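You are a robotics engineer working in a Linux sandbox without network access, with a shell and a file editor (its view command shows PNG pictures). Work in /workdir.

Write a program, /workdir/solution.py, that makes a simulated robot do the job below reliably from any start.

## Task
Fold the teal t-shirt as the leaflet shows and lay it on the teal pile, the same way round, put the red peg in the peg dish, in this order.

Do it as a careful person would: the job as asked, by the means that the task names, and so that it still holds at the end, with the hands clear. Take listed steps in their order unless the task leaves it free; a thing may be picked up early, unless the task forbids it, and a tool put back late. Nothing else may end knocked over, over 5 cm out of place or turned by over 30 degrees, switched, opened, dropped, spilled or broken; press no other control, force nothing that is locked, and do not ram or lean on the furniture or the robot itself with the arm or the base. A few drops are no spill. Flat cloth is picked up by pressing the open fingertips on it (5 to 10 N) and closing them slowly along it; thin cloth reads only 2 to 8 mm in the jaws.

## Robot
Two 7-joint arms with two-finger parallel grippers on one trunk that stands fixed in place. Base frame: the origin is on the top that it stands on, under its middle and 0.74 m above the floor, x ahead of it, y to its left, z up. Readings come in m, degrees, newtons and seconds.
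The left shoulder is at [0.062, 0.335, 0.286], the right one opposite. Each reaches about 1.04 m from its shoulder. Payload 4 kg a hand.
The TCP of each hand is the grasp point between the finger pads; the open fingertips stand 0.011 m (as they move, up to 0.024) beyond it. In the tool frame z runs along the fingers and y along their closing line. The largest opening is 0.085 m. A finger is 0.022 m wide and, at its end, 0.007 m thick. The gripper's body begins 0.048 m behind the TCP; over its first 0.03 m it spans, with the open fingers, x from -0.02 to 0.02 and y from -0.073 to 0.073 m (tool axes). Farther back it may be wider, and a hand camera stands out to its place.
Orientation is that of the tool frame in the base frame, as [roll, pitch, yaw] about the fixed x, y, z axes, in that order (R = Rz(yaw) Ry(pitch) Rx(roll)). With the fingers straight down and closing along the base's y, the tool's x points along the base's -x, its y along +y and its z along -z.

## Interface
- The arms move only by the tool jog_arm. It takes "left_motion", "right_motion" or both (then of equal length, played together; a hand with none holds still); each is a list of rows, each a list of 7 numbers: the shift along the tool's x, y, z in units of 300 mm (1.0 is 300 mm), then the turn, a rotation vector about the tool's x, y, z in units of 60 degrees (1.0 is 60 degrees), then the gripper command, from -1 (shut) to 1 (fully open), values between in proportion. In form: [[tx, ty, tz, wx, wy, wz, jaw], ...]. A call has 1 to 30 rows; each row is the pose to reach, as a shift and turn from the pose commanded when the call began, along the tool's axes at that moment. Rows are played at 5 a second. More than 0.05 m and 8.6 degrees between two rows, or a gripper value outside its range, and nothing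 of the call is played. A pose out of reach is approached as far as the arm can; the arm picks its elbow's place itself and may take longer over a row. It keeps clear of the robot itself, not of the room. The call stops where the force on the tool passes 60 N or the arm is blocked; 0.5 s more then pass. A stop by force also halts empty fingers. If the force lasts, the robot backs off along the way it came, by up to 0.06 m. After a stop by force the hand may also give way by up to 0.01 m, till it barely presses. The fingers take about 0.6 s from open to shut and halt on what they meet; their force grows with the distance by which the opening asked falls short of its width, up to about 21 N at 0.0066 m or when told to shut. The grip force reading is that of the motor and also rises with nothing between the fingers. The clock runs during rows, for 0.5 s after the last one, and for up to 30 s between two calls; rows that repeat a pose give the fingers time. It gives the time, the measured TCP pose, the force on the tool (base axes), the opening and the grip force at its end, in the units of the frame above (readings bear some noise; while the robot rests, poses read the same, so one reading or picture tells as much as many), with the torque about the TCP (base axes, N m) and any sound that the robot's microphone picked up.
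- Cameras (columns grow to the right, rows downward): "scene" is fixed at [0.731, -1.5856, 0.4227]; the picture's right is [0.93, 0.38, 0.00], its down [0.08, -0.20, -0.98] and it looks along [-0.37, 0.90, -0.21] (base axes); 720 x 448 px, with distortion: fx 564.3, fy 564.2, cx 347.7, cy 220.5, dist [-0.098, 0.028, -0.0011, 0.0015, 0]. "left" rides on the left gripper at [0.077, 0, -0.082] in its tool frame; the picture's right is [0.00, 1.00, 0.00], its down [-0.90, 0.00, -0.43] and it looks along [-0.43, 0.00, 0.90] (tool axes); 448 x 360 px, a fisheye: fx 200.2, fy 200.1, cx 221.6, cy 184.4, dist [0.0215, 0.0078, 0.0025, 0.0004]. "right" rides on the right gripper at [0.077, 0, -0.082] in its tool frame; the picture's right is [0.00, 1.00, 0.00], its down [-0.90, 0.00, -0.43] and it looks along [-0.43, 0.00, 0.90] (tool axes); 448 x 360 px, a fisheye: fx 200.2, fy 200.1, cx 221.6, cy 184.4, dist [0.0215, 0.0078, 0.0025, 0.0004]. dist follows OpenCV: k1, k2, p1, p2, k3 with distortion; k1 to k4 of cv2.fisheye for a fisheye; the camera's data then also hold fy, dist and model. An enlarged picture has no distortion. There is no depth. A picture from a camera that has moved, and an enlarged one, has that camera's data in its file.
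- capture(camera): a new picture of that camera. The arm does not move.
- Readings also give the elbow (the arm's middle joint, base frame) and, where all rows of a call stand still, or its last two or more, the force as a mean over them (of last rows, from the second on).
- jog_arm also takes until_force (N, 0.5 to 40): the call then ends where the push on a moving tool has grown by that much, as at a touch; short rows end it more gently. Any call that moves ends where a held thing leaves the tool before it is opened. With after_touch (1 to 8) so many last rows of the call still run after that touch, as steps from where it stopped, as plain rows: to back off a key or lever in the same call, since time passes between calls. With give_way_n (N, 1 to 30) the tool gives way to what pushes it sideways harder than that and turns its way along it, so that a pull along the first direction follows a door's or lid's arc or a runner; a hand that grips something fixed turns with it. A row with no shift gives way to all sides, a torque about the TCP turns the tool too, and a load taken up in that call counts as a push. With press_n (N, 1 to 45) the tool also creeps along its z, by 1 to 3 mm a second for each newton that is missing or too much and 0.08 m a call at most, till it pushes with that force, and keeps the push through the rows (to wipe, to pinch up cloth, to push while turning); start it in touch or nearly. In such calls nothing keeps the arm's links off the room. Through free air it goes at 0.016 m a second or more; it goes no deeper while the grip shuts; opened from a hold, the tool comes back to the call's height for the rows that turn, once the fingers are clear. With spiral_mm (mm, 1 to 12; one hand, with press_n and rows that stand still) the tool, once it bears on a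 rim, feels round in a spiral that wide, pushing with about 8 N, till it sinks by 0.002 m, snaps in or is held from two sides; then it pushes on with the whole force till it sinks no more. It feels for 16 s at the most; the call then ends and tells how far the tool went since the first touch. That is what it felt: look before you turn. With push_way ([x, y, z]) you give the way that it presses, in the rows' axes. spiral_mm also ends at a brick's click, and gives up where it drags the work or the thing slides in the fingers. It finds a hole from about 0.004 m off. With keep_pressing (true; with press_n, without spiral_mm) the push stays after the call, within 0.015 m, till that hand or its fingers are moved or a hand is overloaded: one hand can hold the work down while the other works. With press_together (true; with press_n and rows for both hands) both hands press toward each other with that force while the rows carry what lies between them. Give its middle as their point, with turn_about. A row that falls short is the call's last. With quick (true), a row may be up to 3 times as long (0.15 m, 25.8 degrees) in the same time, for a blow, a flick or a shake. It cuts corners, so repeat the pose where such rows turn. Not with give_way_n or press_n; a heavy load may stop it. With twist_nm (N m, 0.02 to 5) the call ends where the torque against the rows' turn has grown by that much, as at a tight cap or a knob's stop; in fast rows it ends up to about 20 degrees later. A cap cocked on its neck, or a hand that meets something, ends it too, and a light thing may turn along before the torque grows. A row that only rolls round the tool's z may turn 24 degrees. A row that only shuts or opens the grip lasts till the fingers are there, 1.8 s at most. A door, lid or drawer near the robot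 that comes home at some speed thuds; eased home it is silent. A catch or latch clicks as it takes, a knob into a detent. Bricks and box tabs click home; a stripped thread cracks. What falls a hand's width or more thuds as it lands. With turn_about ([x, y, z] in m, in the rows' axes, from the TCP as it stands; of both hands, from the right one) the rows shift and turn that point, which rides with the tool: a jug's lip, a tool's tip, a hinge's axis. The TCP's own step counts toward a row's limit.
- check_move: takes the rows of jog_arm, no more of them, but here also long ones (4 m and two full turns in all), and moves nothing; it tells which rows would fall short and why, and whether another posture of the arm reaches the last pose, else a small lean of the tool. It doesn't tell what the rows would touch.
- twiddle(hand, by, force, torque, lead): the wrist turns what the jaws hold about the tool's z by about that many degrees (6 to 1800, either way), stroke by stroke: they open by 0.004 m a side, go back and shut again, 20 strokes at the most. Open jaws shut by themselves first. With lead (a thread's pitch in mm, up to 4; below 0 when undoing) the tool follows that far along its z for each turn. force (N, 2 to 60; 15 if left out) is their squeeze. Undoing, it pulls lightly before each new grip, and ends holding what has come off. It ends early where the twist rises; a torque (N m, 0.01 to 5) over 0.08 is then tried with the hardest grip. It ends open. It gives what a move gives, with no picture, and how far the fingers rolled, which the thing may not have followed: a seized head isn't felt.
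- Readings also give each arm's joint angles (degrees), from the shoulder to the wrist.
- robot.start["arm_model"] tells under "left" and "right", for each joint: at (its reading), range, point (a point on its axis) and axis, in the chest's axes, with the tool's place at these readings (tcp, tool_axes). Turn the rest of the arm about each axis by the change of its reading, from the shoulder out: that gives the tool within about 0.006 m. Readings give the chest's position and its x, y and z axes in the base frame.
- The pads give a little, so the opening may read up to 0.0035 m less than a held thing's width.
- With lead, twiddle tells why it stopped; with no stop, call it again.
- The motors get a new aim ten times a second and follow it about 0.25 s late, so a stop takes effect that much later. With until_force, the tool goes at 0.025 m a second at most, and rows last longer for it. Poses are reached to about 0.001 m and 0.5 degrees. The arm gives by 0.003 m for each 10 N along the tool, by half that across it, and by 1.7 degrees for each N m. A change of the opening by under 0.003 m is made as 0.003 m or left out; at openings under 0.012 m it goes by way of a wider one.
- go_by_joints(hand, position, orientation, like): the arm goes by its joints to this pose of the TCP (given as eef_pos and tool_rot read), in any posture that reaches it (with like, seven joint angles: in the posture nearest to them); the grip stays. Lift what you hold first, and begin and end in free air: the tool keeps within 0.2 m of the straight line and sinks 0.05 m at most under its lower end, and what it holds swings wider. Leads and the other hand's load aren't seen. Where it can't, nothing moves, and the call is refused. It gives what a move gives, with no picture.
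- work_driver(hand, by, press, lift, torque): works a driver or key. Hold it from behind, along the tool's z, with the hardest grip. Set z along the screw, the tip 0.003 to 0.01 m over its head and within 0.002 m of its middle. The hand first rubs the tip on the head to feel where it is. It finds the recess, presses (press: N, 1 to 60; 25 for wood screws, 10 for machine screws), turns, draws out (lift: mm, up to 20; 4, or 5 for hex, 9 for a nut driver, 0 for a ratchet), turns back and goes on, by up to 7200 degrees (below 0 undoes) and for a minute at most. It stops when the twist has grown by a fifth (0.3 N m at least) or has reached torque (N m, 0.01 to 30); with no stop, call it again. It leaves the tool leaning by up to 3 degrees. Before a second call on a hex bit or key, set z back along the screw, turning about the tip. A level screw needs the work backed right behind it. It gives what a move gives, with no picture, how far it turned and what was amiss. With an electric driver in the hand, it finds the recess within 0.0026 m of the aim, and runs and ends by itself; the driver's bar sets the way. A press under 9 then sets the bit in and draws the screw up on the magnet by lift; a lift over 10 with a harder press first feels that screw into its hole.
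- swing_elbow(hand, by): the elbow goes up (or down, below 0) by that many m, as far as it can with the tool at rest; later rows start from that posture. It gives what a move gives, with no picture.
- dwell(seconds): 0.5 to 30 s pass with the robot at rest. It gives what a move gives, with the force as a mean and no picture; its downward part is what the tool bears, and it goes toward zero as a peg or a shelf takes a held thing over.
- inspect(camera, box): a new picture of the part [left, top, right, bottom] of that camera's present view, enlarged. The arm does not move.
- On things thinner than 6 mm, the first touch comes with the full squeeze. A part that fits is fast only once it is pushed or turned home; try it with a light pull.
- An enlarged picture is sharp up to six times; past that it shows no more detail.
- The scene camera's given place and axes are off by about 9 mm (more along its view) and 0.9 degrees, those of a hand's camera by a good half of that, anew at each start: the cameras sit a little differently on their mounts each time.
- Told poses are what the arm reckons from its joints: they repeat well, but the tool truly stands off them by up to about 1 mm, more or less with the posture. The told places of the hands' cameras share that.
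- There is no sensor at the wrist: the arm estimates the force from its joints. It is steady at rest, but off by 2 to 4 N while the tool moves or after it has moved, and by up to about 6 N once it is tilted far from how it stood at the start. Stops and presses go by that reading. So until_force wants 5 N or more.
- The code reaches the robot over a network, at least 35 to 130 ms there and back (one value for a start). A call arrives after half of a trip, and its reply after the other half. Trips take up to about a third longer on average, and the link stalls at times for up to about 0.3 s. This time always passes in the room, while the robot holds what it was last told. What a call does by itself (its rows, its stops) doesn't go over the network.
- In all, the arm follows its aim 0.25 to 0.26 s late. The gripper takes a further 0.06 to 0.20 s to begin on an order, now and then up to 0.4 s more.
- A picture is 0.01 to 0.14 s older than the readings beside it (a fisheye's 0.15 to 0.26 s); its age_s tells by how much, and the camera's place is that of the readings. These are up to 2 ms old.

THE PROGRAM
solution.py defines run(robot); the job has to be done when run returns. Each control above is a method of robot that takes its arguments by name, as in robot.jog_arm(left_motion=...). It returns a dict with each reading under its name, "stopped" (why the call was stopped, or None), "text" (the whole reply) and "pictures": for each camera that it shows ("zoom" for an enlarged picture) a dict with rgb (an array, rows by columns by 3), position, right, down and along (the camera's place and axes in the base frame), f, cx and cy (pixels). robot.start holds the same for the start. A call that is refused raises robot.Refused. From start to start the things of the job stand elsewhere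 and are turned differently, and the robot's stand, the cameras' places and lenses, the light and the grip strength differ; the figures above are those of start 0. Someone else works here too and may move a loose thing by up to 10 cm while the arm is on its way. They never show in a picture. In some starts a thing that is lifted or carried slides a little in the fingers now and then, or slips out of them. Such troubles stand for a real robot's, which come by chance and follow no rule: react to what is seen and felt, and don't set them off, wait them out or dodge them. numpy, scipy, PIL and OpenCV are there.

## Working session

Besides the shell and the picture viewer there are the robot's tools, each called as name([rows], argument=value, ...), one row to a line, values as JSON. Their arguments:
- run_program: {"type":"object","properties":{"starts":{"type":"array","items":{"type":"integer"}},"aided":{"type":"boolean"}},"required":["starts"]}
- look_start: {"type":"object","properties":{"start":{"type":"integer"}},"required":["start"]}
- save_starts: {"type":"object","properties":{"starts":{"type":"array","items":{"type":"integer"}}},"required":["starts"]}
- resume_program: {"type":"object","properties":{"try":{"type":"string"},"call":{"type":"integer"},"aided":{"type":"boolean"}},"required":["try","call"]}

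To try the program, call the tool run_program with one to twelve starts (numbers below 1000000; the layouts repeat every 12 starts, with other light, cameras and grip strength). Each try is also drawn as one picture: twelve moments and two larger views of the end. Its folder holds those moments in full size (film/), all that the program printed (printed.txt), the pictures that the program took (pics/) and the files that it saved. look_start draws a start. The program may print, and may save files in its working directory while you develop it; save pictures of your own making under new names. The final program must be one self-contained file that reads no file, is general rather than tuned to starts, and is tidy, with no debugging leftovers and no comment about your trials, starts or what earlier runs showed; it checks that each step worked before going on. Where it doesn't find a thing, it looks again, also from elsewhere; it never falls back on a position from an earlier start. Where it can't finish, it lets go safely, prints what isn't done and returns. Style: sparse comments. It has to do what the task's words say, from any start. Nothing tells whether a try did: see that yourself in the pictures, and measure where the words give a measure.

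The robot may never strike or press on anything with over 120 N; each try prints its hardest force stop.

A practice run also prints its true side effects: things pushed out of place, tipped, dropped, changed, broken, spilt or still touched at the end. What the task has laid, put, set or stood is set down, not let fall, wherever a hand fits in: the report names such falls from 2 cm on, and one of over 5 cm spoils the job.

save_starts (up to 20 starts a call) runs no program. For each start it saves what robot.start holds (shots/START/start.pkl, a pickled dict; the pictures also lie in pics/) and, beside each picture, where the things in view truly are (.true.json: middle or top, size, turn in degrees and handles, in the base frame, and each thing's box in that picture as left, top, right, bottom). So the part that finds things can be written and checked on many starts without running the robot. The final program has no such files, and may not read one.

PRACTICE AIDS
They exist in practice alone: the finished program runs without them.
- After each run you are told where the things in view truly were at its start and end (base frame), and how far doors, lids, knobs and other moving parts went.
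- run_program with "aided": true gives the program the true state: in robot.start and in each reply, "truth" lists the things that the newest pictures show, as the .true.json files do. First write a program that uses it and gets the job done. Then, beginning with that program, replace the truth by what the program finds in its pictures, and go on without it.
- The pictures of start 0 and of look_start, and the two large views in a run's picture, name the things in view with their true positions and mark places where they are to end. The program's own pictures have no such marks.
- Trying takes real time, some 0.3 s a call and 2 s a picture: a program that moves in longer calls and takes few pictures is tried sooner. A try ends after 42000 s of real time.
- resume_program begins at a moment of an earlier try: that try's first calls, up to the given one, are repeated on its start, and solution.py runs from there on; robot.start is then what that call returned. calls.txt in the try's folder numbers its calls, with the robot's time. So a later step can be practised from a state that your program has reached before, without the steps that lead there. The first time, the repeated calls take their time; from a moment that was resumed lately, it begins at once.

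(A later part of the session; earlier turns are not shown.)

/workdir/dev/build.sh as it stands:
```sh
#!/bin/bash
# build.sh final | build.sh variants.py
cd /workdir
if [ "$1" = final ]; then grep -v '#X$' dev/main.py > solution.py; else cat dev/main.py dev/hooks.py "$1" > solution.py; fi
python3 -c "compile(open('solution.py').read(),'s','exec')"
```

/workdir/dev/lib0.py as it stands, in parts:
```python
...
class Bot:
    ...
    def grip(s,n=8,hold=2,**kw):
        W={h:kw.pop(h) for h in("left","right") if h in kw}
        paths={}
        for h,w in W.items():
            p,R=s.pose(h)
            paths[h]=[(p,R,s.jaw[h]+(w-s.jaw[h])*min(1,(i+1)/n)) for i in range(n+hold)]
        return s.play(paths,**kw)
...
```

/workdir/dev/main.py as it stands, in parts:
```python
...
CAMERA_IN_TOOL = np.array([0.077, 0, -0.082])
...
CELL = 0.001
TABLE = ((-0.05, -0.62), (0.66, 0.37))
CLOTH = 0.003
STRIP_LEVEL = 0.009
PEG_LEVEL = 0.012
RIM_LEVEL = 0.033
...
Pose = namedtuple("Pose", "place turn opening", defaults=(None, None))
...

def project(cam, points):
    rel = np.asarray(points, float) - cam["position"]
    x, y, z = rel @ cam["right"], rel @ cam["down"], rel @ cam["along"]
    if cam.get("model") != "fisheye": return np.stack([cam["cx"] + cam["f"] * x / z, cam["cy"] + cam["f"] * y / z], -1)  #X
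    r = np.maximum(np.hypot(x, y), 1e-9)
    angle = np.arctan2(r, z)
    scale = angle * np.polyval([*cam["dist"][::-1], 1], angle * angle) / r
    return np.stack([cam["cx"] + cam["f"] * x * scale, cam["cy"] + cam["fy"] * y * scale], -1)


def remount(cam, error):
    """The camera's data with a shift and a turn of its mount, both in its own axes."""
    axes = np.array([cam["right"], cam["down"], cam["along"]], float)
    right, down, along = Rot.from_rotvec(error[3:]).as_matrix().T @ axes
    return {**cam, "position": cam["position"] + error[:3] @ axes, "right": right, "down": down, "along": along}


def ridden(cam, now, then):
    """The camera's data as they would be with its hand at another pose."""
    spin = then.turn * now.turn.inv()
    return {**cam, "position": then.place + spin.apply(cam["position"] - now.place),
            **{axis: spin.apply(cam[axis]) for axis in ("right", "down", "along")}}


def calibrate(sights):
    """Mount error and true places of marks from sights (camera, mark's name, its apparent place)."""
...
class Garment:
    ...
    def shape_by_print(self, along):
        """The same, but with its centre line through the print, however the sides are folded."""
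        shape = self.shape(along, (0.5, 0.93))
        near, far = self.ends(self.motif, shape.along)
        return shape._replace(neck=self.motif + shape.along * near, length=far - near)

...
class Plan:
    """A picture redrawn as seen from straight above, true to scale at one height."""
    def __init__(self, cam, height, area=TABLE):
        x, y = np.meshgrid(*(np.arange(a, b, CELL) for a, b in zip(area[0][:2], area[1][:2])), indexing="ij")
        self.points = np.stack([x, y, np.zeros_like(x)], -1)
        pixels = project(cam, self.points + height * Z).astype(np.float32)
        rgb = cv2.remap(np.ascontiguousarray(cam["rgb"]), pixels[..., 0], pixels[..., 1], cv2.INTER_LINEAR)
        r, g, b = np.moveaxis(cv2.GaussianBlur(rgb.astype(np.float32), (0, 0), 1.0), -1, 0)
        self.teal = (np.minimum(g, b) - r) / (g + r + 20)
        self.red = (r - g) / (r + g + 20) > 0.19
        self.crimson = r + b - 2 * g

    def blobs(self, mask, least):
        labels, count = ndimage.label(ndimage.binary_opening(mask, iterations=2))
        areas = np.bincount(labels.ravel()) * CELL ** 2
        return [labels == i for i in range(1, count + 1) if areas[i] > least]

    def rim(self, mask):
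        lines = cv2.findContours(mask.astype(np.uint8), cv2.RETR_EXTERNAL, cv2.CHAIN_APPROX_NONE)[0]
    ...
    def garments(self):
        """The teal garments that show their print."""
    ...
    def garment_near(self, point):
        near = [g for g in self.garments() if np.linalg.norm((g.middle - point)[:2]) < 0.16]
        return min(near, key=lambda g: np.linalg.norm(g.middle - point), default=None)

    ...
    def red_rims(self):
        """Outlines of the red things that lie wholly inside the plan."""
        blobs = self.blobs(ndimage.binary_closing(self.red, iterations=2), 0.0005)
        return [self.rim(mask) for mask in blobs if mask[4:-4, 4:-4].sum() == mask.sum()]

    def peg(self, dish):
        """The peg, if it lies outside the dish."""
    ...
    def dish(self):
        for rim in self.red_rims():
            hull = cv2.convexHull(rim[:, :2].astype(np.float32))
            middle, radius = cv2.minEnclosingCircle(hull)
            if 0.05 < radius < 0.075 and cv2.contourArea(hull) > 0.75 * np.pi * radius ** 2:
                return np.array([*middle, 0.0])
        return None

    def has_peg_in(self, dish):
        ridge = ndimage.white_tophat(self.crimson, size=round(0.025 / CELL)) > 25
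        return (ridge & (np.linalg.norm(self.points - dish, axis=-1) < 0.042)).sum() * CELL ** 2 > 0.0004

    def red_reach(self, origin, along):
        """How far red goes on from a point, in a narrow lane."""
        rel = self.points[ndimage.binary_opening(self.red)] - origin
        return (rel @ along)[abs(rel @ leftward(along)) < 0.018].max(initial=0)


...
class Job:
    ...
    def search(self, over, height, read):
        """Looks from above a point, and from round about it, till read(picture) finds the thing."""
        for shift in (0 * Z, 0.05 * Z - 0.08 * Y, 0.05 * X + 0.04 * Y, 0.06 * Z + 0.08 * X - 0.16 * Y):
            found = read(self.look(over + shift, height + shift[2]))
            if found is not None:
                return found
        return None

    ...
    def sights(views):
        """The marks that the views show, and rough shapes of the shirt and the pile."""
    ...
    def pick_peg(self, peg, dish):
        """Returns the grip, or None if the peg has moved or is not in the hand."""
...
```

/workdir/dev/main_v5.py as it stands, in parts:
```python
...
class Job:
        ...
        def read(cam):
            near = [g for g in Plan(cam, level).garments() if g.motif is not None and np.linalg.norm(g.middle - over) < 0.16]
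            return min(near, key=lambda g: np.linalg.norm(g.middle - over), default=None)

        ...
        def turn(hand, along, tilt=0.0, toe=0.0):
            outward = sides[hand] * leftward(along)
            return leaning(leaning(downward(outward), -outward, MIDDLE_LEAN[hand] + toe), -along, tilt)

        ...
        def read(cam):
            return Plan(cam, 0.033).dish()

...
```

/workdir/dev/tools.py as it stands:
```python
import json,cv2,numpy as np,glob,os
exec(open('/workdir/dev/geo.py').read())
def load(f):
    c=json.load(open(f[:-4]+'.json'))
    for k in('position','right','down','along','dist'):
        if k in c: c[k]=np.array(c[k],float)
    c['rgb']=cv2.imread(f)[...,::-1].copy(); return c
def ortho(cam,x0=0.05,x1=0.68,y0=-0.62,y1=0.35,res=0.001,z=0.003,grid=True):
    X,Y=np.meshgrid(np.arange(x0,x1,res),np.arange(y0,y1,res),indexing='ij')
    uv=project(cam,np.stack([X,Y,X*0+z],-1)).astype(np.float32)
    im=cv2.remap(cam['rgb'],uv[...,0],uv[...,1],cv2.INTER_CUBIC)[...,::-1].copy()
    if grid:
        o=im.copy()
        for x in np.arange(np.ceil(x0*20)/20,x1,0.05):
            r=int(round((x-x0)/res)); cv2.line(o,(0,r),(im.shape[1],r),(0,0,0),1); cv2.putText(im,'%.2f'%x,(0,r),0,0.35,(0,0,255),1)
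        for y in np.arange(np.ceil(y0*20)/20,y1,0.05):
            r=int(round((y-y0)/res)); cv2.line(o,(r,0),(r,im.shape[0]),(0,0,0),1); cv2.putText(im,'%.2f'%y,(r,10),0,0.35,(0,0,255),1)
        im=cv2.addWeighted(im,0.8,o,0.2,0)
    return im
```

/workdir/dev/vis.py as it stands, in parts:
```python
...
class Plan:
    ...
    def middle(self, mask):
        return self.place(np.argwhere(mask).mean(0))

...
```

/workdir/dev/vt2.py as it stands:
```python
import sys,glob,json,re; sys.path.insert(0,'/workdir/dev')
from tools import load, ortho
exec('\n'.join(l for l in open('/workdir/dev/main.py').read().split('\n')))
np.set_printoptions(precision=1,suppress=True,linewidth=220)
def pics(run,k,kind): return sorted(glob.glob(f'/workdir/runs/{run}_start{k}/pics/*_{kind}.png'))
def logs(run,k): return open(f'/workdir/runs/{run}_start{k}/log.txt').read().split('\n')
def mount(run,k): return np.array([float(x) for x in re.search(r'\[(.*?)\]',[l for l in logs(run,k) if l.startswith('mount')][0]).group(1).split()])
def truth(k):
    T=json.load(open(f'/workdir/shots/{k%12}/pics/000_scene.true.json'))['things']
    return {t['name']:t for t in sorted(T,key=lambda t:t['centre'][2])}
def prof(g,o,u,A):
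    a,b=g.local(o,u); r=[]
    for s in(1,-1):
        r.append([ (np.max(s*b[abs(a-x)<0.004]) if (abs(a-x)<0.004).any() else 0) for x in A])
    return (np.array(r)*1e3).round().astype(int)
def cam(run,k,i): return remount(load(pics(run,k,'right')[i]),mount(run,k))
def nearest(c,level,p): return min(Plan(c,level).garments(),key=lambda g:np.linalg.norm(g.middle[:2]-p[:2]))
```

```bash
cd /workdir/dev; cat > t10.py <<'E'
exec(open('vt2.py').read())
import pickle, os
RUNS=[(r,k) for r,ks in (('014',range(24,36)),('016',range(36,48)),('017',range(48,60))) for k in ks]
if not os.path.exists('mounts.pkl'):
    M={}
    for run,k in RUNS:
        F=pics(run,k,'right'); M[k]=calibrate(Job.sights([load(f) for f in F[1:5]])[0])
    pickle.dump(M,open('mounts.pkl','wb'))
M=pickle.load(open('mounts.pkl','rb'))
def aug(cam,gain,veil=0):
    lin=(cam['rgb']/255.)**2.2*np.array(gain)+veil
    return {**cam,'rgb':(np.clip(lin,0,1)**(1/2.2)*255).astype(np.uint8)}
AUG={'plain':((1,1,1),0),'bright':((1.6,1.6,1.6),0),'dark':((.5,.5,.5),0),'warm':((1.15,1,.85),0),'cold':((.85,1,1.15),0),'green':((.92,1.08,.92),0),'magenta':((1.08,.92,1.08),0)}
E
cat > t11.py <<'E'
exec(open('t10.py').read())
old=Plan.__init__
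def variant(name):
    def init(self,cam,height,area=TABLE):
        old(self,cam,height,area)
        if name=='old': return
        px=project(cam,self.points+height*Z).astype(np.float32)
        rgb=cv2.remap(np.ascontiguousarray(cam['rgb']),px[...,0],px[...,1],cv2.INTER_LINEAR)
        r,g,b=np.moveaxis(cv2.GaussianBlur(rgb.astype(np.float32),(0,0),1.0),-1,0)
        kind,t=name
        if kind=='q': q=(2*r+b-3*g)/(r+g+b+20)
        if kind=='m1': q=(r-g)/(r+g+20)
        if kind=='h': q=(r-g-np.maximum(g-b,0)/2)/(r+g+20)
        self.red=q-np.median(q[r>b+5])>t
    Plan.__init__=init
for name in eval(sys.argv[1]):
  variant(name)
  for an in sys.argv[2].split(','):
    g,v=AUG[an]
    E={'dish':[],'peg':[],'len':[],'hover':[],'dish2':[],'dish3':[]}; miss=[]
    for run,k in RUNS:
        F=pics(run,k,'right'); T=truth(k); c=np.array([*T['red peg']['centre'][:2],0]); d=np.array([*T['peg dish']['centre'][:2],0])
        C=lambda i: aug(remount(load(F[i]),M[k][0]),g,v)
        for key,i in (('dish',14),('dish2',17),('dish3',19)):
            if k==55 and i>17: continue
            x=Plan(C(i),RIM_LEVEL).dish()
            if x is None: miss.append((k,key))
            else: E[key].append(np.linalg.norm(x-d))
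        p=Plan(C(15),PEG_LEVEL).peg(d)
        if p is None: miss.append((k,'peg')); continue
        E['peg'].append(np.linalg.norm(p.middle-c)); E['len'].append(p.length)
        s=Plan(C(16),PEG_LEVEL,(p.middle-0.1,p.middle+0.1)).peg(d)
        if not(s and np.linalg.norm(s.middle-p.middle)<0.012 and abs(s.along@p.along)>0.97): miss.append((k,'hover'))
        else: E['hover'].append(np.linalg.norm(s.middle-p.middle))
    print(name,an,' '.join('%s %.1f/%.1f'%(n,np.mean(e)*1e3,np.max(e)*1e3) for n,e in E.items()),'minlen %.0f'%(min(E['len'])*1e3),miss,flush=True)
E
(time python3 t11.py "['old',('q',0.14)]" plain,bright,warm > a.txt) 2>&1 | grep real & python3 t11.py "[('m1',0.08),('h',0.09)]" plain,bright,warm > b.txt; wait; cat a.txt b.txt
```

```text
real	2m4.612s
old plain dish 2.2/4.8 peg 1.8/4.2 len 82.9/86.2 hover 2.1/11.5 dish2 2.9/6.1 dish3 1.9/4.4 minlen 77 []
old bright dish 2.1/4.7 peg 1.9/5.7 len 83.1/87.0 hover 2.0/5.4 dish2 2.7/6.9 dish3 2.1/5.0 minlen 78 [(49, 'peg'), (55, 'hover')]
old warm dish 2.6/4.4 peg 1.7/3.7 len 84.7/88.3 hover 1.8/8.5 dish2 3.0/5.9 dish3 1.9/3.7 minlen 79 []
('q', 0.14) plain dish 2.6/4.6 peg 1.7/3.9 len 85.1/88.2 hover 1.5/4.4 dish2 3.3/6.0 dish3 2.1/4.0 minlen 82 []
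('q', 0.14) bright dish 2.3/4.8 peg 1.7/4.7 len 85.1/88.2 hover 1.6/6.2 dish2 3.3/6.8 dish3 2.4/6.3 minlen 80 []
('q', 0.14) warm dish 2.6/5.1 peg 1.7/3.9 len 85.3/88.3 hover 1.5/4.4 dish2 3.0/5.5 dish3 2.1/3.7 minlen 82 []
('m1', 0.08) plain dish 2.4/4.8 peg 1.6/3.9 len 85.6/88.9 hover 1.5/4.5 dish2 2.9/5.1 dish3 1.8/3.8 minlen 82 []
('m1', 0.08) bright dish 2.8/5.6 peg 1.7/4.4 len 85.6/89.0 hover 1.6/8.3 dish2 3.2/7.0 dish3 2.0/4.0 minlen 81 []
('m1', 0.08) warm dish 2.5/5.3 peg 1.6/3.8 len 85.6/88.9 hover 1.5/4.4 dish2 3.0/5.3 dish3 1.8/3.8 minlen 82 []
('h', 0.09) plain dish 2.6/5.0 peg 1.7/4.0 len 85.1/88.3 hover 1.5/4.2 dish2 3.3/5.6 dish3 2.0/3.7 minlen 82 []
('h', 0.09) bright dish 2.2/5.0 peg 1.7/4.7 len 85.1/88.3 hover 1.6/5.3 dish2 3.3/6.5 dish3 2.3/5.6 minlen 81 []
('h', 0.09) warm dish 2.6/5.0 peg 1.7/4.0 len 85.2/88.3 hover 1.5/4.3 dish2 3.1/6.1 dish3 2.1/3.8 minlen 82 []
```

```bash
cd /workdir/dev; cat > t12.py <<'E'
exec(open('t10.py').read())
F=pics('017',55,'right'); d=np.array([.22,.175,0])
for i in range(15,len(F)-1,4):
    C=lambda i: remount(load(F[i]),M[55][0])
    p=Plan(C(i),PEG_LEVEL).peg(d); P=Plan(C(i+1),PEG_LEVEL,(p.middle-0.1,p.middle+0.1)); s=P.peg(d)
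    print(F[i+1][-13:],p.middle*1e3,round(p.length*1e3),None if s is None else (np.linalg.norm(s.middle-p.middle)*1e3,s.length*1e3),[np.array(cv2.minAreaRect(r[:,:2].astype(np.float32))[1])*1e3 for r in P.red_rims()])
E
python3 t12.py; python3 t11.py "[('q',0.14)]" dark,cold,green,magenta > a.txt & python3 t11.py "[('h',0.09),('m1',0.08)]" cold,green,magenta > b.txt; wait; cat a.txt b.txt
```

```text
077_right.png [48.6 96.2  0. ] 84 None [array([15.7, 46.8])]
089_right.png [48.6 95.7  0. ] 84 None [array([15.7, 58.8])]
100_right.png [48.7 96.2  0. ] 85 None [array([52., 15.])]
112_right.png [48.7 96.3  0. ] 84 None [array([15.5, 59.8])]
123_right.png [48.5 96.   0. ] 85 None [array([55., 16.])]
134_right.png [48.7 95.6  0. ] 84 (np.float64(12.713913222153309), np.float64(63.99979434363015)) [array([15.6, 63.8])]
('q', 0.14) dark dish 2.6/4.7 peg 1.7/3.9 len 85.0/88.2 hover 1.5/4.4 dish2 3.1/6.7 dish3 2.0/3.8 minlen 81 []
('q', 0.14) cold dish 2.5/4.6 peg 1.7/4.0 len 84.9/88.1 hover 1.5/4.4 dish2 3.2/5.5 dish3 2.1/4.2 minlen 81 []
('q', 0.14) green dish 2.6/5.0 peg 1.7/3.9 len 85.2/88.3 hover 1.5/4.4 dish2 3.2/5.6 dish3 2.1/3.8 minlen 82 []
('q', 0.14) magenta dish 2.6/4.6 peg 1.7/3.9 len 85.0/88.2 hover 1.5/4.4 dish2 3.1/5.4 dish3 2.0/3.8 minlen 81 []
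('h', 0.09) cold dish 2.5/4.7 peg 1.7/4.0 len 85.1/88.2 hover 1.5/4.2 dish2 3.1/5.3 dish3 2.1/4.4 minlen 82 []
('h', 0.09) green dish 2.6/5.5 peg 1.7/3.9 len 85.3/88.3 hover 1.5/4.3 dish2 3.3/6.5 dish3 2.1/3.9 minlen 82 []
('h', 0.09) magenta dish 2.6/4.9 peg 1.7/3.8 len 84.9/88.1 hover 1.5/4.2 dish2 3.1/5.9 dish3 1.9/4.0 minlen 82 []
('m1', 0.08) cold dish 2.5/5.5 peg 1.6/4.0 len 85.6/88.9 hover 1.5/4.6 dish2 2.8/5.1 dish3 1.9/3.7 minlen 82 []
('m1', 0.08) green dish 2.4/5.0 peg 1.6/3.9 len 85.6/88.9 hover 1.5/4.4 dish2 3.0/5.2 dish3 1.8/3.6 minlen 82 []
('m1', 0.08) magenta dish 2.4/4.7 peg 1.6/3.8 len 85.5/88.9 hover 1.5/4.4 dish2 2.9/5.2 dish3 1.8/3.8 minlen 82 []
```

```bash
cd /workdir/dev; cp main.py main_017.py; python3 - <<'E'
s=open('main.py').read()
def rep(a,b):
    global s
    assert s.count(a)==1,(a,s.count(a))
    s=s.replace(a,b)
rep("""        self.red = (r - g) / (r + g + 20) > 0.19
        self.crimson = r + b - 2 * g
""","""        self.crimson = r + b - 2 * g
        self.redness = (self.crimson + r - g) / (r + g + b + 20)
        self.warm = r > b + 5

    def red(self):
        \"\"\"What is redder than the wooden top, so that a sheen or a colour cast hides nothing.\"\"\"
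        return self.redness > np.median(self.redness[self.warm]) + 0.14
""")
rep("ndimage.binary_closing(self.red, iterations=2)","ndimage.binary_closing(self.red(), iterations=2)")
rep("ndimage.binary_opening(self.red)]","ndimage.binary_opening(self.red())]")
open('main.py','w').write(s)
E
sed -n '/def pick_peg/,/def place_peg/p' main.py; sed -n '/def stow_peg/,/^def run/p' main.py; sed -n 1,200p fake.py
```

```text
    def pick_peg(self, peg, dish):
        """Returns the grip, or None if the peg has moved or is not in the hand."""
        arms, grip = self.arms, self.peg_grip(peg, dish)
        hover = grip.place - grip.turn.apply(Z) * 0.09
        arms.move(right=[Pose(hover * (X + Y) + 0.2 * Z, grip.turn), Pose(hover, None, 0.06)], rest=2)
        seen = Plan(self.picture(), PEG_LEVEL, (peg.middle - 0.1, peg.middle + 0.1)).peg(dish)
        log("peg", peg, seen)  #X
        if seen and np.linalg.norm(seen.middle - peg.middle) < 0.012 and abs(seen.along @ peg.along) > 0.97:
            arms.move(right=Pose((hover + grip.place) / 2, None, grip.opening))
            if not arms.move(right=grip, step=0.01, until_force=12):
                arms.move(right=grip._replace(opening=0.0), rest=1)
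            note(arms, "peg shut")  #X
        arms.move(right=[Pose(hover), Pose(hover + 0.06 * Z)], step=0.03)
        return grip if arms.holding() else None

    def place_peg(self, grip, peg, dish):
    def stow_peg(self):
        arms, around = self.arms, np.array([0.24, 0.07, 0])
        for _ in range(6):
            dish = self.find("the dish", around, 0.38, lambda cam: Plan(cam, RIM_LEVEL).dish())
            peg = self.search(around, 0.38, lambda cam: Plan(cam, PEG_LEVEL).peg(dish))
            if peg:
                grip = self.pick_peg(peg, dish)
                for _ in range(3):
                    if arms.holding():
                        self.place_peg(grip, peg, dish)
                if arms.holding():
                    raise Unfinished("the peg does not go down into the dish")
                arms.move(right=Pose(None, None, OPEN))
            cam = self.look((max(dish[0], 0.15), min(dish[1], 0.18)), 0.3)
            dish = Plan(cam, RIM_LEVEL).dish()
            if dish is not None and Plan(cam, 0.02, (dish - 0.07, dish + 0.07)).has_peg_in(dish):
                return
            if not peg:
                raise Unfinished("could not find the peg")
        raise Unfinished("could not get the peg into the dish")


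def run(robot):
# kinematic stand-in world: exercises the program's code paths only, no cloth physics
import sys,pickle,json,time,numpy as np,cv2
sys.path.insert(0,'/workdir/dev'); import kin
from scipy.spatial.transform import Rotation as Rot
def R2(a): a=np.radians(a); return np.array([[np.cos(a),-np.sin(a)],[np.sin(a),np.cos(a)]])
class Fake:
    class Refused(Exception): pass
    def __init__(s,k,trouble=(),verbose=False):
        s.start=pickle.load(open(f'/workdir/shots/{k}/start.pkl','rb')); s.trouble=set(trouble); s.v=verbose
        T={t['name']:t for t in sorted(json.load(open(f'/workdir/shots/{k%12}/pics/000_scene.true.json'))['things'],key=lambda t:t['centre'][2])}
        s.st={a:b for a,b in s.start.items() if a!='pictures'}; s.t=0; s.n=0
        sh=T['teal t-shirt']; s.neck=np.array(sh['neck'][:2]); h=np.mean(sh['own_corners'][:2],0)[:2]-s.neck; s.ang=np.degrees(np.arctan2(h[1],h[0]))
        s.side={1:None,-1:None}; s.onpile=False
        p=T['folded teal t-shirt']; s.pile=np.array(p['centre'][:2]); s.pang=p['yaw']-90
        s.peg=np.array(T['red peg']['centre'][:2]); s.pegang=T['red peg']['yaw']; s.dish=np.array(T['peg dish']['centre'][:2])
        s.hold={}; s.cmd={'left':0.085,'right':0.085}; s.first=None
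        v,u=np.indices((360,448)); c=s.start['pictures']['right']; x=(u-c['cx'])/c['f']; y=(v-c['cy'])/c['fy']; rd=np.maximum(np.hypot(x,y),1e-9); th=rd.copy()
        for _ in range(8): th=rd/np.polyval([*c['dist'][::-1],1],th*th)
        s.rays=np.stack([x/rd*np.sin(th),y/rd*np.sin(th),np.cos(th)],-1)
    def pose(s,h): return np.array(s.st[h+'_eef_pos']),Rot.from_euler('xyz',s.st[h+'_tool_rot'],degrees=True)
    def once(s,t):
        if t in s.trouble: s.trouble.remove(t); print('   trouble:',t); return True
    def jog_arm(s,left_motion=None,right_motion=None,**kw):
        M={h:m for h,m in(('left',left_motion),('right',right_motion)) if m}; json.dumps(M); s.n+=1
        P0={h:s.pose(h) for h in('left','right')}; n=len(next(iter(M.values()))); assert 1<=n<=30 and all(len(m)==n for m in M.values()); cur=dict(P0); s.st=dict(s.st); s.st['stopped']=None
        for i in range(n):
            for h,m in M.items():
                r=np.array(m[i]); p,R=P0[h]; q=(p+R.apply(r[:3]*0.3),R*Rot.from_rotvec(r[3:6]*60,degrees=True))
                if np.linalg.norm(q[0]-cur[h][0])>0.05 or np.degrees((cur[h][1].inv()*q[1]).magnitude())>8.6 or abs(r[6])>1: raise s.Refused('row too long')
                cur[h]=q; w=(r[6]+1)/2*0.085; tip=q[0]+q[1].apply([0,0,0.024])
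                s.st[h+'_eef_pos']=list(q[0]); s.st[h+'_tool_rot']=list(q[1].as_euler('xyz',degrees=True))
                if w<1e-6 and s.cmd[h]>1e-6:
                    if 'press_n' in kw:
                        if not(h=='left' and s.once('miss')): s.hold[h]='cloth'; s.first=tip
                    elif np.linalg.norm(tip[:2]-s.peg)<0.02 and tip[2]<0.02: s.hold[h]='peg'; s.rel=(q[1].inv().apply([*s.peg,0.008]-q[0]),q[1].inv().apply([*R2(s.pegang)[:,0],0]))
                if s.hold.get(h)=='peg':
                    if q[0][2]>0.1 and s.once('slide'): s.rel=(s.rel[0]+s.rel[1]*0.015,s.rel[1])
                    pp=q[0]+q[1].apply(s.rel[0]); s.peg=pp[:2]; s.pegz=pp[2]; d=q[1].apply(s.rel[1]); s.pegang=np.degrees(np.arctan2(d[1],d[0]))
                    if 'until_force' in kw and pp[2]<0.013: s.st['stopped']='touch'
                    if q[0][2]>0.12 and s.once('droppeg'): del s.hold[h]; s.st['stopped']='left the tool'
                if s.hold.get(h)=='cloth' and h=='right' and q[0][2]>0.1 and s.once('slip'): del s.hold[h]; s.st['stopped']='left the tool'; s.spoilt=True
                if w>0.01 and h in s.hold:
                    if s.hold.pop(h)=='cloth' and h=='left':
                        if s.__dict__.pop('spoilt',0): pass
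                        elif tip[1]>0: s.onpile=True; print('   laid',((tip[:2]-s.pile)@R2(s.pang)).round(3))
                        elif abs(s.first[1]-tip[1])>0.004:
                            g=1 if s.side[1] is None else -1; s.side[g]=0.087; s.ang=0; s.neck=np.array([tip[0]-0.053,tip[1]-g*0.06])
                s.cmd[h]=w; s.st[h+'_width']=max(w,{'cloth':0.005,'peg':0.0167,None:0}[s.hold.get(h)])
                if h=='right' and not s.hold and np.linalg.norm(tip[:2]-s.peg)<0.05 and tip[2]<0.15 and s.once('movepeg'): s.peg=s.peg+[0.05,-0.06]; s.pegang+=30
                if h=='right' and tip[2]<0.2 and tip[0]>0.5 and s.t>20 and s.once('moveshirt'): s.neck=s.neck+[0.0,-0.04]
                if s.hold.get(h)=='cloth' and s.side[-1] and tip[2]>0.2 and s.once('movepile'): s.pile=s.pile+[-0.04,-0.06]; s.pang+=12
                if s.hold.get(h)=='peg' and s.once('movedish'): s.dish=s.dish+[0.06,0.07]
            if s.v and (i==n-1 or i%6==5): kin.check(cur,f'  {s.n} {i:2d}')
            if s.st['stopped']: break
        s.t+=n*0.2+0.6; s.st['time_s']=s.t; s.st['text']=''; return s.st
    def capture(s,camera):
        c=dict(s.start['pictures']['right']); p,R=s.pose('right')
        c['position']=p+R.apply([0.077,0,-0.082]); c['right'],c['down'],c['along']=R.apply([[0,1,0],[-0.9029,0,-0.43],[-0.43,0,0.9029]])
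        D=s.rays@np.array([c['right'],c['down'],c['along']]); D[...,2]=np.minimum(D[...,2],-1e-3); im=np.zeros((360,448,3),np.uint8)+np.uint8([160,135,100])
        def loc(z,o,a): return np.moveaxis((c['position'][:2]+D[...,:2]*((z-c['position'][2])/D[...,2:])-o)@R2(a),-1,0)
        TEAL,SUN=(70,160,160),(240,210,90)
        if not s.onpile:
            a,b=loc(0.003,s.neck,s.ang); m=np.zeros(a.shape,bool)
            for g,w in s.side.items(): m|=(a>0)&(a<0.434)&(g*b>=0)&(g*b<(w or np.where(a<0.13,0.252,0.1665)))
            im[m]=TEAL; im[np.hypot(a-0.144,b)<0.025]=SUN
        a,b=loc(0.057 if s.onpile else 0.033,s.pile,s.pang); im[(a>-0.1)&(a<0.109)&(abs(b)<0.089)]=TEAL; im[np.hypot(a-0.043,b)<0.025]=SUN
        a,b=loc(0.033,s.dish,0); im[np.hypot(a,b)<0.06]=(190,80,40)
        a,b=loc(s.pegz-0.005 if 'peg' in s.hold.values() else 0.012,s.peg,s.pegang); im[(abs(a)<0.04)&(abs(b)<0.01)]=(230,60,60)
        c['rgb']=im; return {'pictures':{'right':c}}
    def go_by_joints(s,hand,position,orientation,like=None):
        s.st=dict(s.st); s.st[hand+'_eef_pos']=position; s.st[hand+'_tool_rot']=orientation; s.t+=8; return s.st
    def inspect(s,**k): return {}
if __name__=='__main__':
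    import warnings; warnings.simplefilter('ignore')
    G={}; exec(compile(open('/workdir/solution.py').read(),'solution.py','exec'),G)
    for arg in sys.argv[1:]:
        k,*tr=arg.split(','); f=Fake(int(k),[t for t in tr if t!='v'],'v' in tr); t=time.process_time(); G['run'](f)
        print(arg,'sim %.0f calls %d cpu %.1f'%(f.t,f.n,time.process_time()-t),'on pile',f.onpile,'peg-dish',(f.peg-f.dish).round(3),'held',f.hold,'unused',f.trouble)
```

```bash
cd /workdir/dev; python3 - <<'E'
s=open('main.py').read()
def rep(a,b):
    global s
    assert s.count(a)==1,(a,s.count(a))
    s=s.replace(a,b)
rep('''def project(cam, points):''','''def lies_as(peg, seen):
    return seen is not None and np.linalg.norm(seen.middle - peg.middle) < 0.012 and abs(seen.along @ peg.along) > 0.97


def project(cam, points):''')
rep("def pick_peg(self, peg, dish):","def pick_peg(self, peg, dish, seen_twice):")
rep("        if seen and np.linalg.norm(seen.middle - peg.middle) < 0.012 and abs(seen.along @ peg.along) > 0.97:\n",
    "        if seen_twice or lies_as(peg, seen):\n")
rep("""        arms, around = self.arms, np.array([0.24, 0.07, 0])
""","""        arms, around, peg = self.arms, np.array([0.24, 0.07, 0]), None
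""")
rep("            peg = self.search(around, 0.38, lambda cam: Plan(cam, PEG_LEVEL).peg(dish))\n",
    "            before, peg = peg, self.search(around, 0.38, lambda cam: Plan(cam, PEG_LEVEL).peg(dish))\n")
rep("grip = self.pick_peg(peg, dish)","grip = self.pick_peg(peg, dish, lies_as(peg, before))")
open('main.py','w').write(s)
E
cat > t13.py <<'E'
exec(open('t10.py').read())
import warnings
def toolpose(cam):
    A=np.array([cam['right'],cam['down'],cam['along']]).T
    B=np.array([[0,1,0],[-0.9029,0,-0.43],[-0.43,0,0.9029]]).T
    R=Rot.from_matrix(A@np.linalg.inv(B)); return Pose(cam['position']-R.apply(CAMERA_IN_TOOL),R,0)
def log(*a): pass
for an in sys.argv[1].split(','):
    g,v=AUG[an]; R={n:[] for n in('slide','pegin','empty','moved','carry','area0','area1','area2','pile','stack','len','ncand')}
    for run,k in RUNS:
        F=pics(run,k,'right'); T=truth(k); d=np.array([*T['peg dish']['centre'][:2],0]); mount,marks=M[k]
        raw=lambda i: aug(load(F[i]),g,v)
        C=lambda i: remount(raw(i),mount)
        sights,shapes=Job.sights([raw(i) for i in range(1,5)]); assert len(shapes)==2,(k,'survey')
        R['ncand'].append(len(sights))
        shape=shapes['shirt']; lev=marks['pile'][2]
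        for j,(i,level) in enumerate(((5,CLOTH),(7,STRIP_LEVEL),(9,STRIP_LEVEL))):
            G=[x for x in Plan(C(i),level).garments() if x.middle[1]<-0.02]; assert len(G)==1,(k,i,len(G))
            R['area%d'%j].append(G[0].area*1e3); R['len'].append(G[0].shape_by_print(X).length*1e3)
            P=Plan(C(i+1 if j<2 else 11),level); outside=np.ones(P.teal.shape,np.uint8)
            cv2.fillPoly(outside,[np.round((G[0].rim-P.points[0,0])/CELL).astype(np.int32)[:,1::-1]],0); gap=ndimage.distance_transform_edt(outside)*CELL
            R['moved'].append(((gap>0.015)&(gap<0.04)&(P.teal>0.1)).sum())
        pc=np.array([*T['folded teal t-shirt']['centre'][:2],0])
        pile=Plan(C(10),lev).garment_near(pc); R['pile'].append(pile.area*1e3)
        R['carry'].append(min([np.linalg.norm(s.motif-pile.motif)*1e3 for s in Plan(C(12),lev,(pile.motif-0.2,pile.motif+0.2)).garments()],default=999))
        job=Job.__new__(Job); job.pile_level=lev; job.stack=Plan(C(13),lev+0.024).garment_near(pc); R['stack'].append(job.stack.area*1e3)
        def ridge(i):
            dd=Plan(C(i),RIM_LEVEL).dish(); P=Plan(C(i),0.02,(dd-0.07,dd+0.07))
            return ((ndimage.white_tophat(P.crimson,size=25)>25)&(np.linalg.norm(P.points-dd,axis=-1)<0.042)).sum()
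        R['empty'].append(max(ridge(14),ridge(17)))
        if k==55: continue
        R['pegin'].append(ridge(19))
        peg=Plan(C(15),PEG_LEVEL).peg(d); hov=toolpose(load(F[16])); grip=Pose(hov.place+hov.turn.apply(Z)*0.09,hov.turn)
        ahead=peg.along*np.sign(peg.along@grip.turn.apply(X))
        P=Plan(ridden(C(18),toolpose(load(F[18])),grip),0.003,(peg.middle-0.075,peg.middle+0.075))
        R['slide'].append((P.red_reach(peg.middle,ahead)-peg.length/2)*1e3)
    print(an,' | '.join('%s %.0f..%.0f'%(n,min(x),max(x)) for n,x in R.items()),flush=True)
E
python3 t13.py plain,bright,warm,green > a.txt 2>&1 & python3 t13.py dark,cold,magenta > b.txt 2>&1; wait; cat a.txt b.txt
```

```text
plain slide -4..3 | pegin 1203..2050 | empty 0..0 | moved 0..150 | carry 0..6 | area0 154..162 | area1 108..114 | area2 69..78 | pile 36..38 | stack 36..40 | len 416..437 | ncand 12..12
bright slide -4..3 | pegin 1278..2170 | empty 0..531 | moved 0..157 | carry 0..6 | area0 154..162 | area1 108..114 | area2 69..78 | pile 36..38 | stack 36..40 | len 416..437 | ncand 12..12
warm slide -4..3 | pegin 1252..2144 | empty 0..0 | moved 0..113 | carry 0..7 | area0 151..159 | area1 105..113 | area2 66..76 | pile 35..37 | stack 35..39 | len 414..434 | ncand 12..12
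green slide -4..3 | pegin 1218..1929 | empty 0..0 | moved 0..139 | carry 0..6 | area0 154..162 | area1 108..114 | area2 69..78 | pile 36..38 | stack 36..40 | len 416..437 | ncand 12..12
dark slide -4..3 | pegin 1037..1492 | empty 0..0 | moved 0..146 | carry 0..6 | area0 154..162 | area1 108..114 | area2 69..78 | pile 36..38 | stack 36..40 | len 416..437 | ncand 12..12
Traceback (most recent call last):
  File "/workdir/dev/t13.py", line 18, in <module>
    G=[x for x in Plan(C(i),level).garments() if x.middle[1]<-0.02]; assert len(G)==1,(k,i,len(G))
                                                                            ^^^^^^^^^
AssertionError: (28, 7, 2)
```

```bash
cd /workdir/dev; cat > t14.py <<'E'
exec(open('t10.py').read())
out=[]
for run,k in RUNS:
    F=pics(run,k,'right'); c=load(F[5])['rgb'].astype(float)
    h=np.median(c[325:352,190:260].reshape(-1,3),0); r,g,b=h
    P=Plan(remount(load(F[5]),M[k][0]),CLOTH); G=max(P.garments(),key=lambda g:g.area)
    d=np.linalg.norm(P.points-G.middle-[0.1,0,0],axis=-1)<0.06
    out.append((k,round((min(g,b)-r)/(g+r+20),3),round(float(np.median(P.teal[d])),2)))
print(out)
F=pics('014',28,'right'); cm=remount(aug(load(F[7]),*AUG['cold']),M[28][0]); P=Plan(cm,STRIP_LEVEL)
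print([(g.middle*1e3,g.area) for g in P.garments()])
a=np.hstack([cv2.resize(cm['rgb'][...,::-1],(884,710)),np.dstack([(P.teal>0.045).astype(np.uint8)*255]*3)[:710]]); cv2.imwrite('../pics/c.png',a)
E
python3 t14.py
```

```text
[(24, np.float64(-0.02), 0.31), (25, np.float64(-0.087), 0.28), (26, np.float64(-0.06), 0.28), (27, np.float64(-0.085), 0.29), (28, np.float64(0.015), 0.33), (29, np.float64(-0.04), 0.29), (30, np.float64(-0.101), 0.27), (31, np.float64(-0.013), 0.3), (32, np.float64(-0.058), 0.28), (33, np.float64(-0.153), 0.23), (34, np.float64(-0.054), 0.29), (35, np.float64(-0.08), 0.27), (36, np.float64(-0.075), 0.29), (37, np.float64(-0.056), 0.28), (38, np.float64(-0.082), 0.27), (39, np.float64(-0.04), 0.3), (40, np.float64(-0.041), 0.3), (41, np.float64(-0.042), 0.29), (42, np.float64(-0.024), 0.3), (43, np.float64(-0.024), 0.31), (44, np.float64(-0.021), 0.31), (45, np.float64(-0.023), 0.29), (46, np.float64(-0.141), 0.2), (47, np.float64(-0.043), 0.3), (48, np.float64(-0.065), 0.28), (49, np.float64(0.011), 0.32), (50, np.float64(-0.051), 0.33), (51, np.float64(-0.007), 0.32), (52, np.float64(-0.136), 0.24), (53, np.float64(-0.049), 0.26), (54, np.float64(-0.102), 0.24), (55, np.float64(-0.022), 0.27), (56, np.float64(-0.03), 0.3), (57, np.float64(-0.095), 0.25), (58, np.float64(-0.05), 0.29), (59, np.float64(-0.069), 0.29)]
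[(array([  53.1, -527.3,    0. ]), np.float64(0.024432)), (array([ 363.2, -229.7,    0. ]), np.float64(0.114857)), (array([387.9, 140.2,   0. ]), np.float64(0.046747))]
```

View /workdir/pics/c.png

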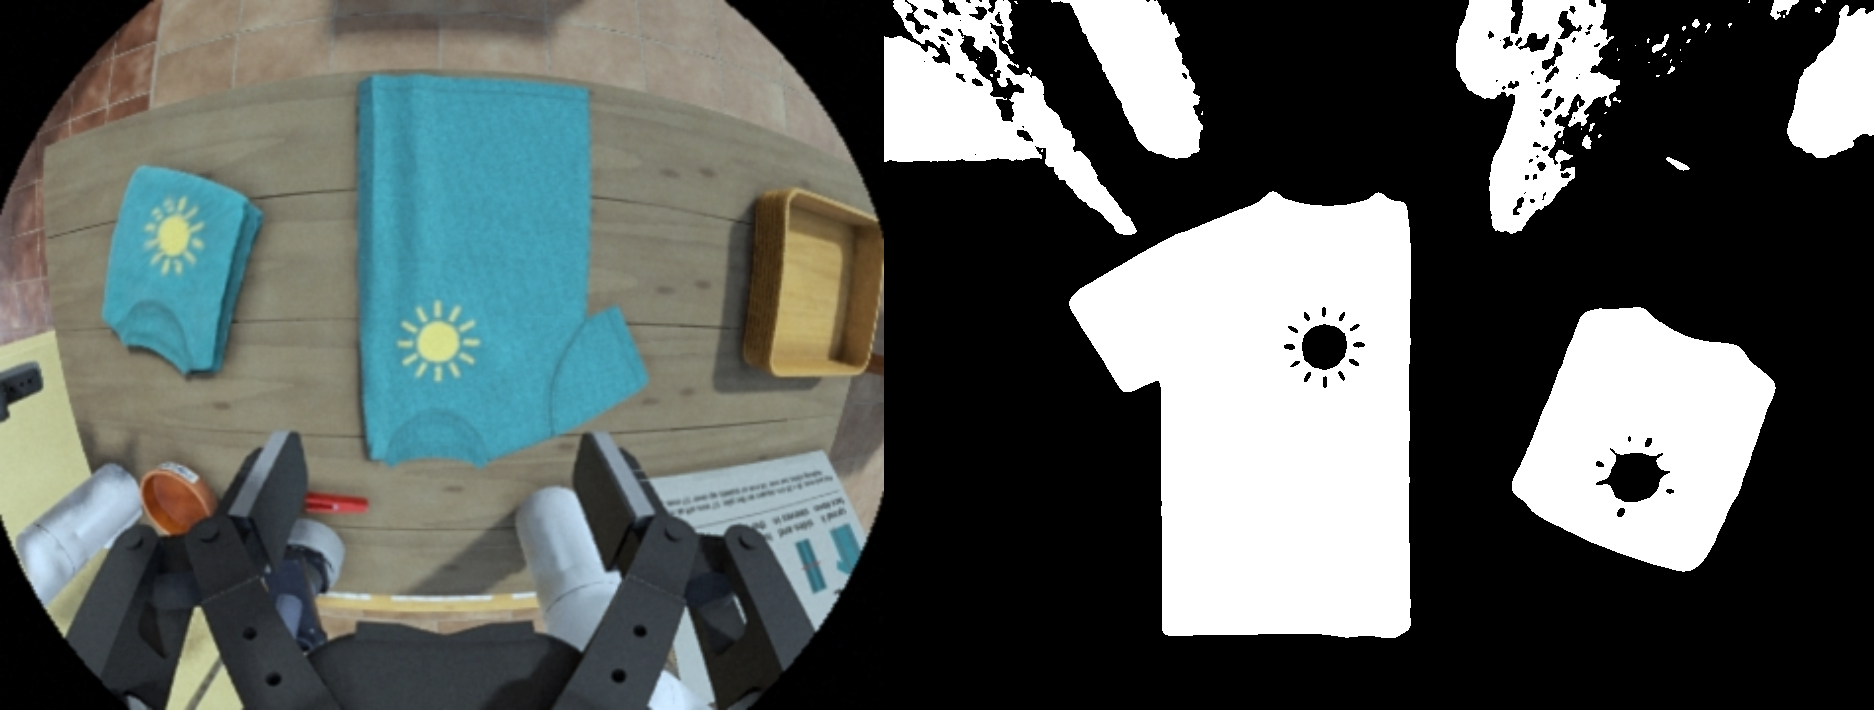

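```bash
cd /workdir/dev; cat > t14.py <<'E'
exec(open('t10.py').read())
for run,k in RUNS[::2]:
    F=pics(run,k,'right'); r,g,b=np.median(load(F[5])['rgb'][325:352,190:260].reshape(-1,3).astype(float),0)
    print(k,'%.3f'%((min(g,b)-r)/(g+r+20)),' '.join('%.2f'%np.percentile(Plan(remount(load(F[i]),M[k][0]),CLOTH).teal,97) for i in range(1,14)))
E
python3 t14.py
```

```text
24 -0.020 0.31 0.31 0.31 0.31 0.31 0.30 0.31 0.31 0.31 0.32 0.28 0.30 0.31
26 -0.060 0.28 0.27 0.28 0.28 0.28 0.27 0.28 0.27 0.28 0.29 0.25 0.25 0.27
28 0.015 0.34 0.33 0.33 0.34 0.34 0.32 0.33 0.33 0.33 0.34 0.31 0.32 0.32
30 -0.101 0.28 0.26 0.27 0.28 0.28 0.26 0.27 0.26 0.28 0.28 0.24 0.25 0.26
32 -0.058 0.28 0.28 0.28 0.28 0.28 0.27 0.28 0.27 0.29 0.30 0.23 0.26 0.27
34 -0.054 0.30 0.28 0.29 0.30 0.30 0.28 0.30 0.28 0.30 0.30 0.25 0.26 0.27
36 -0.075 0.29 0.28 0.28 0.29 0.29 0.27 0.29 0.27 0.29 0.30 0.24 0.25 0.27
38 -0.082 0.27 0.26 0.26 0.27 0.27 0.26 0.27 0.26 0.27 0.27 0.24 0.25 0.26
40 -0.041 0.30 0.29 0.30 0.30 0.30 0.29 0.30 0.29 0.30 0.30 0.27 0.28 0.29
42 -0.024 0.31 0.30 0.30 0.31 0.31 0.30 0.31 0.30 0.31 0.31 0.27 0.29 0.30
44 -0.021 0.32 0.31 0.31 0.32 0.31 0.30 0.32 0.31 0.32 0.32 0.29 0.30 0.31
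46 -0.141 0.21 0.20 0.20 0.21 0.21 0.19 0.21 0.20 0.21 0.21 0.16 0.17 0.19
48 -0.065 0.28 0.27 0.27 0.28 0.28 0.26 0.28 0.26 0.28 0.28 0.24 0.24 0.26
50 -0.051 0.33 0.32 0.32 0.33 0.33 0.31 0.33 0.32 0.33 0.33 0.30 0.31 0.32
52 -0.136 0.25 0.24 0.24 0.25 0.25 0.24 0.25 0.24 0.25 0.26 0.22 0.22 0.23
54 -0.102 0.24 0.23 0.24 0.24 0.24 0.23 0.24 0.23 0.24 0.24 0.20 0.21 0.23
56 -0.030 0.30 0.29 0.30 0.30 0.30 0.29 0.30 0.29 0.30 0.31 0.28 0.28 0.29
58 -0.050 0.29 0.28 0.29 0.29 0.29 0.28 0.29 0.28 0.29 0.29 0.26 0.26 0.28
```

```bash
cd /workdir/dev; python3 - <<'E'
s=open('main.py').read()
def rep(a,b):
    global s
    assert s.count(a)==1,(a,s.count(a))
    s=s.replace(a,b)
rep("""        self.teal = (np.minimum(g, b) - r) / (g + r + 20)
""","""        teal = (np.minimum(g, b) - r) / (g + r + 20)
        cold_cast = max(0, np.percentile(teal, 97) - 0.3)
        self.teal = teal - cold_cast
""")
rep("CELL ** 2 > 0.0004","CELL ** 2 > 0.0007")
open('main.py','w').write(s)
E
python3 t13.py plain,bright,warm > a.txt 2>&1 & python3 t13.py cold,magenta,green > b.txt 2>&1; wait; cat a.txt b.txt
```

```text
plain slide -4..3 | pegin 1203..2050 | empty 0..0 | moved 0..155 | carry 0..6 | area0 154..160 | area1 108..113 | area2 69..78 | pile 36..38 | stack 36..40 | len 416..436 | ncand 12..12
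bright slide -4..3 | pegin 1278..2170 | empty 0..531 | moved 0..160 | carry 0..6 | area0 154..160 | area1 108..114 | area2 69..78 | pile 36..38 | stack 36..40 | len 416..436 | ncand 12..12
warm slide -4..3 | pegin 1252..2144 | empty 0..0 | moved 0..113 | carry 0..7 | area0 151..159 | area1 105..113 | area2 66..76 | pile 35..37 | stack 35..39 | len 414..434 | ncand 12..12
cold slide -4..3 | pegin 1173..1820 | empty 0..0 | moved 0..363 | carry 0..6 | area0 157..162 | area1 110..114 | area2 70..79 | pile 37..38 | stack 37..41 | len 418..438 | ncand 12..12
magenta slide -4..3 | pegin 1207..2110 | empty 0..0 | moved 0..104 | carry 0..6 | area0 154..161 | area1 108..114 | area2 69..78 | pile 36..38 | stack 36..40 | len 416..436 | ncand 12..12
green slide -4..3 | pegin 1218..1929 | empty 0..0 | moved 0..146 | carry 0..6 | area0 154..160 | area1 108..113 | area2 69..78 | pile 36..38 | stack 36..40 | len 416..436 | ncand 12..12
```

```bash
cd /workdir/dev; ./build.sh final; cp ../solution.py final_d.py; awk '{ if (length($0)>130) print FILENAME": "FNR }' ../solution.py; python3 fake.py 0 7 3,movepeg 5,droppeg 6,slide 8,movedish 1,miss 2,moveshirt 4,movepile 9,slip
```

```text
   laid [0.085 0.042]
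0 sim 123 calls 53 cpu 2.5 on pile True peg-dish [-0.001  0.   ] held {} unused set()
   laid [0.085 0.042]
7 sim 127 calls 53 cpu 2.4 on pile True peg-dish [-0. -0.] held {} unused set()
   laid [0.085 0.042]
   trouble: movepeg
3,movepeg sim 132 calls 59 cpu 2.8 on pile True peg-dish [-0.  0.] held {} unused set()
   laid [0.085 0.042]
   trouble: droppeg
5,droppeg sim 138 calls 63 cpu 2.8 on pile True peg-dish [-0.001 -0.   ] held {} unused set()
   laid [0.085 0.042]
   trouble: slide
6,slide sim 125 calls 53 cpu 2.4 on pile True peg-dish [0.001 0.   ] held {} unused set()
   laid [0.085 0.042]
   trouble: movedish
8,movedish sim 130 calls 53 cpu 2.4 on pile True peg-dish [-0.    -0.001] held {} unused set()
   trouble: miss
   laid [0.085 0.041]
1,miss sim 127 calls 55 cpu 2.3 on pile True peg-dish [-0.001  0.   ] held {} unused set()
   trouble: moveshirt
   laid [0.085 0.042]
2,moveshirt sim 130 calls 56 cpu 2.7 on pile True peg-dish [0. 0.] held {} unused set()
   trouble: movepile
   laid [0.085 0.042]
4,movepile sim 128 calls 54 cpu 2.5 on pile True peg-dish [-0.001  0.   ] held {} unused set()
   trouble: slip
   laid [0.085 0.042]
9,slip sim 144 calls 62 cpu 2.7 on pile True peg-dish [-0.  0.] held {} unused set()
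```

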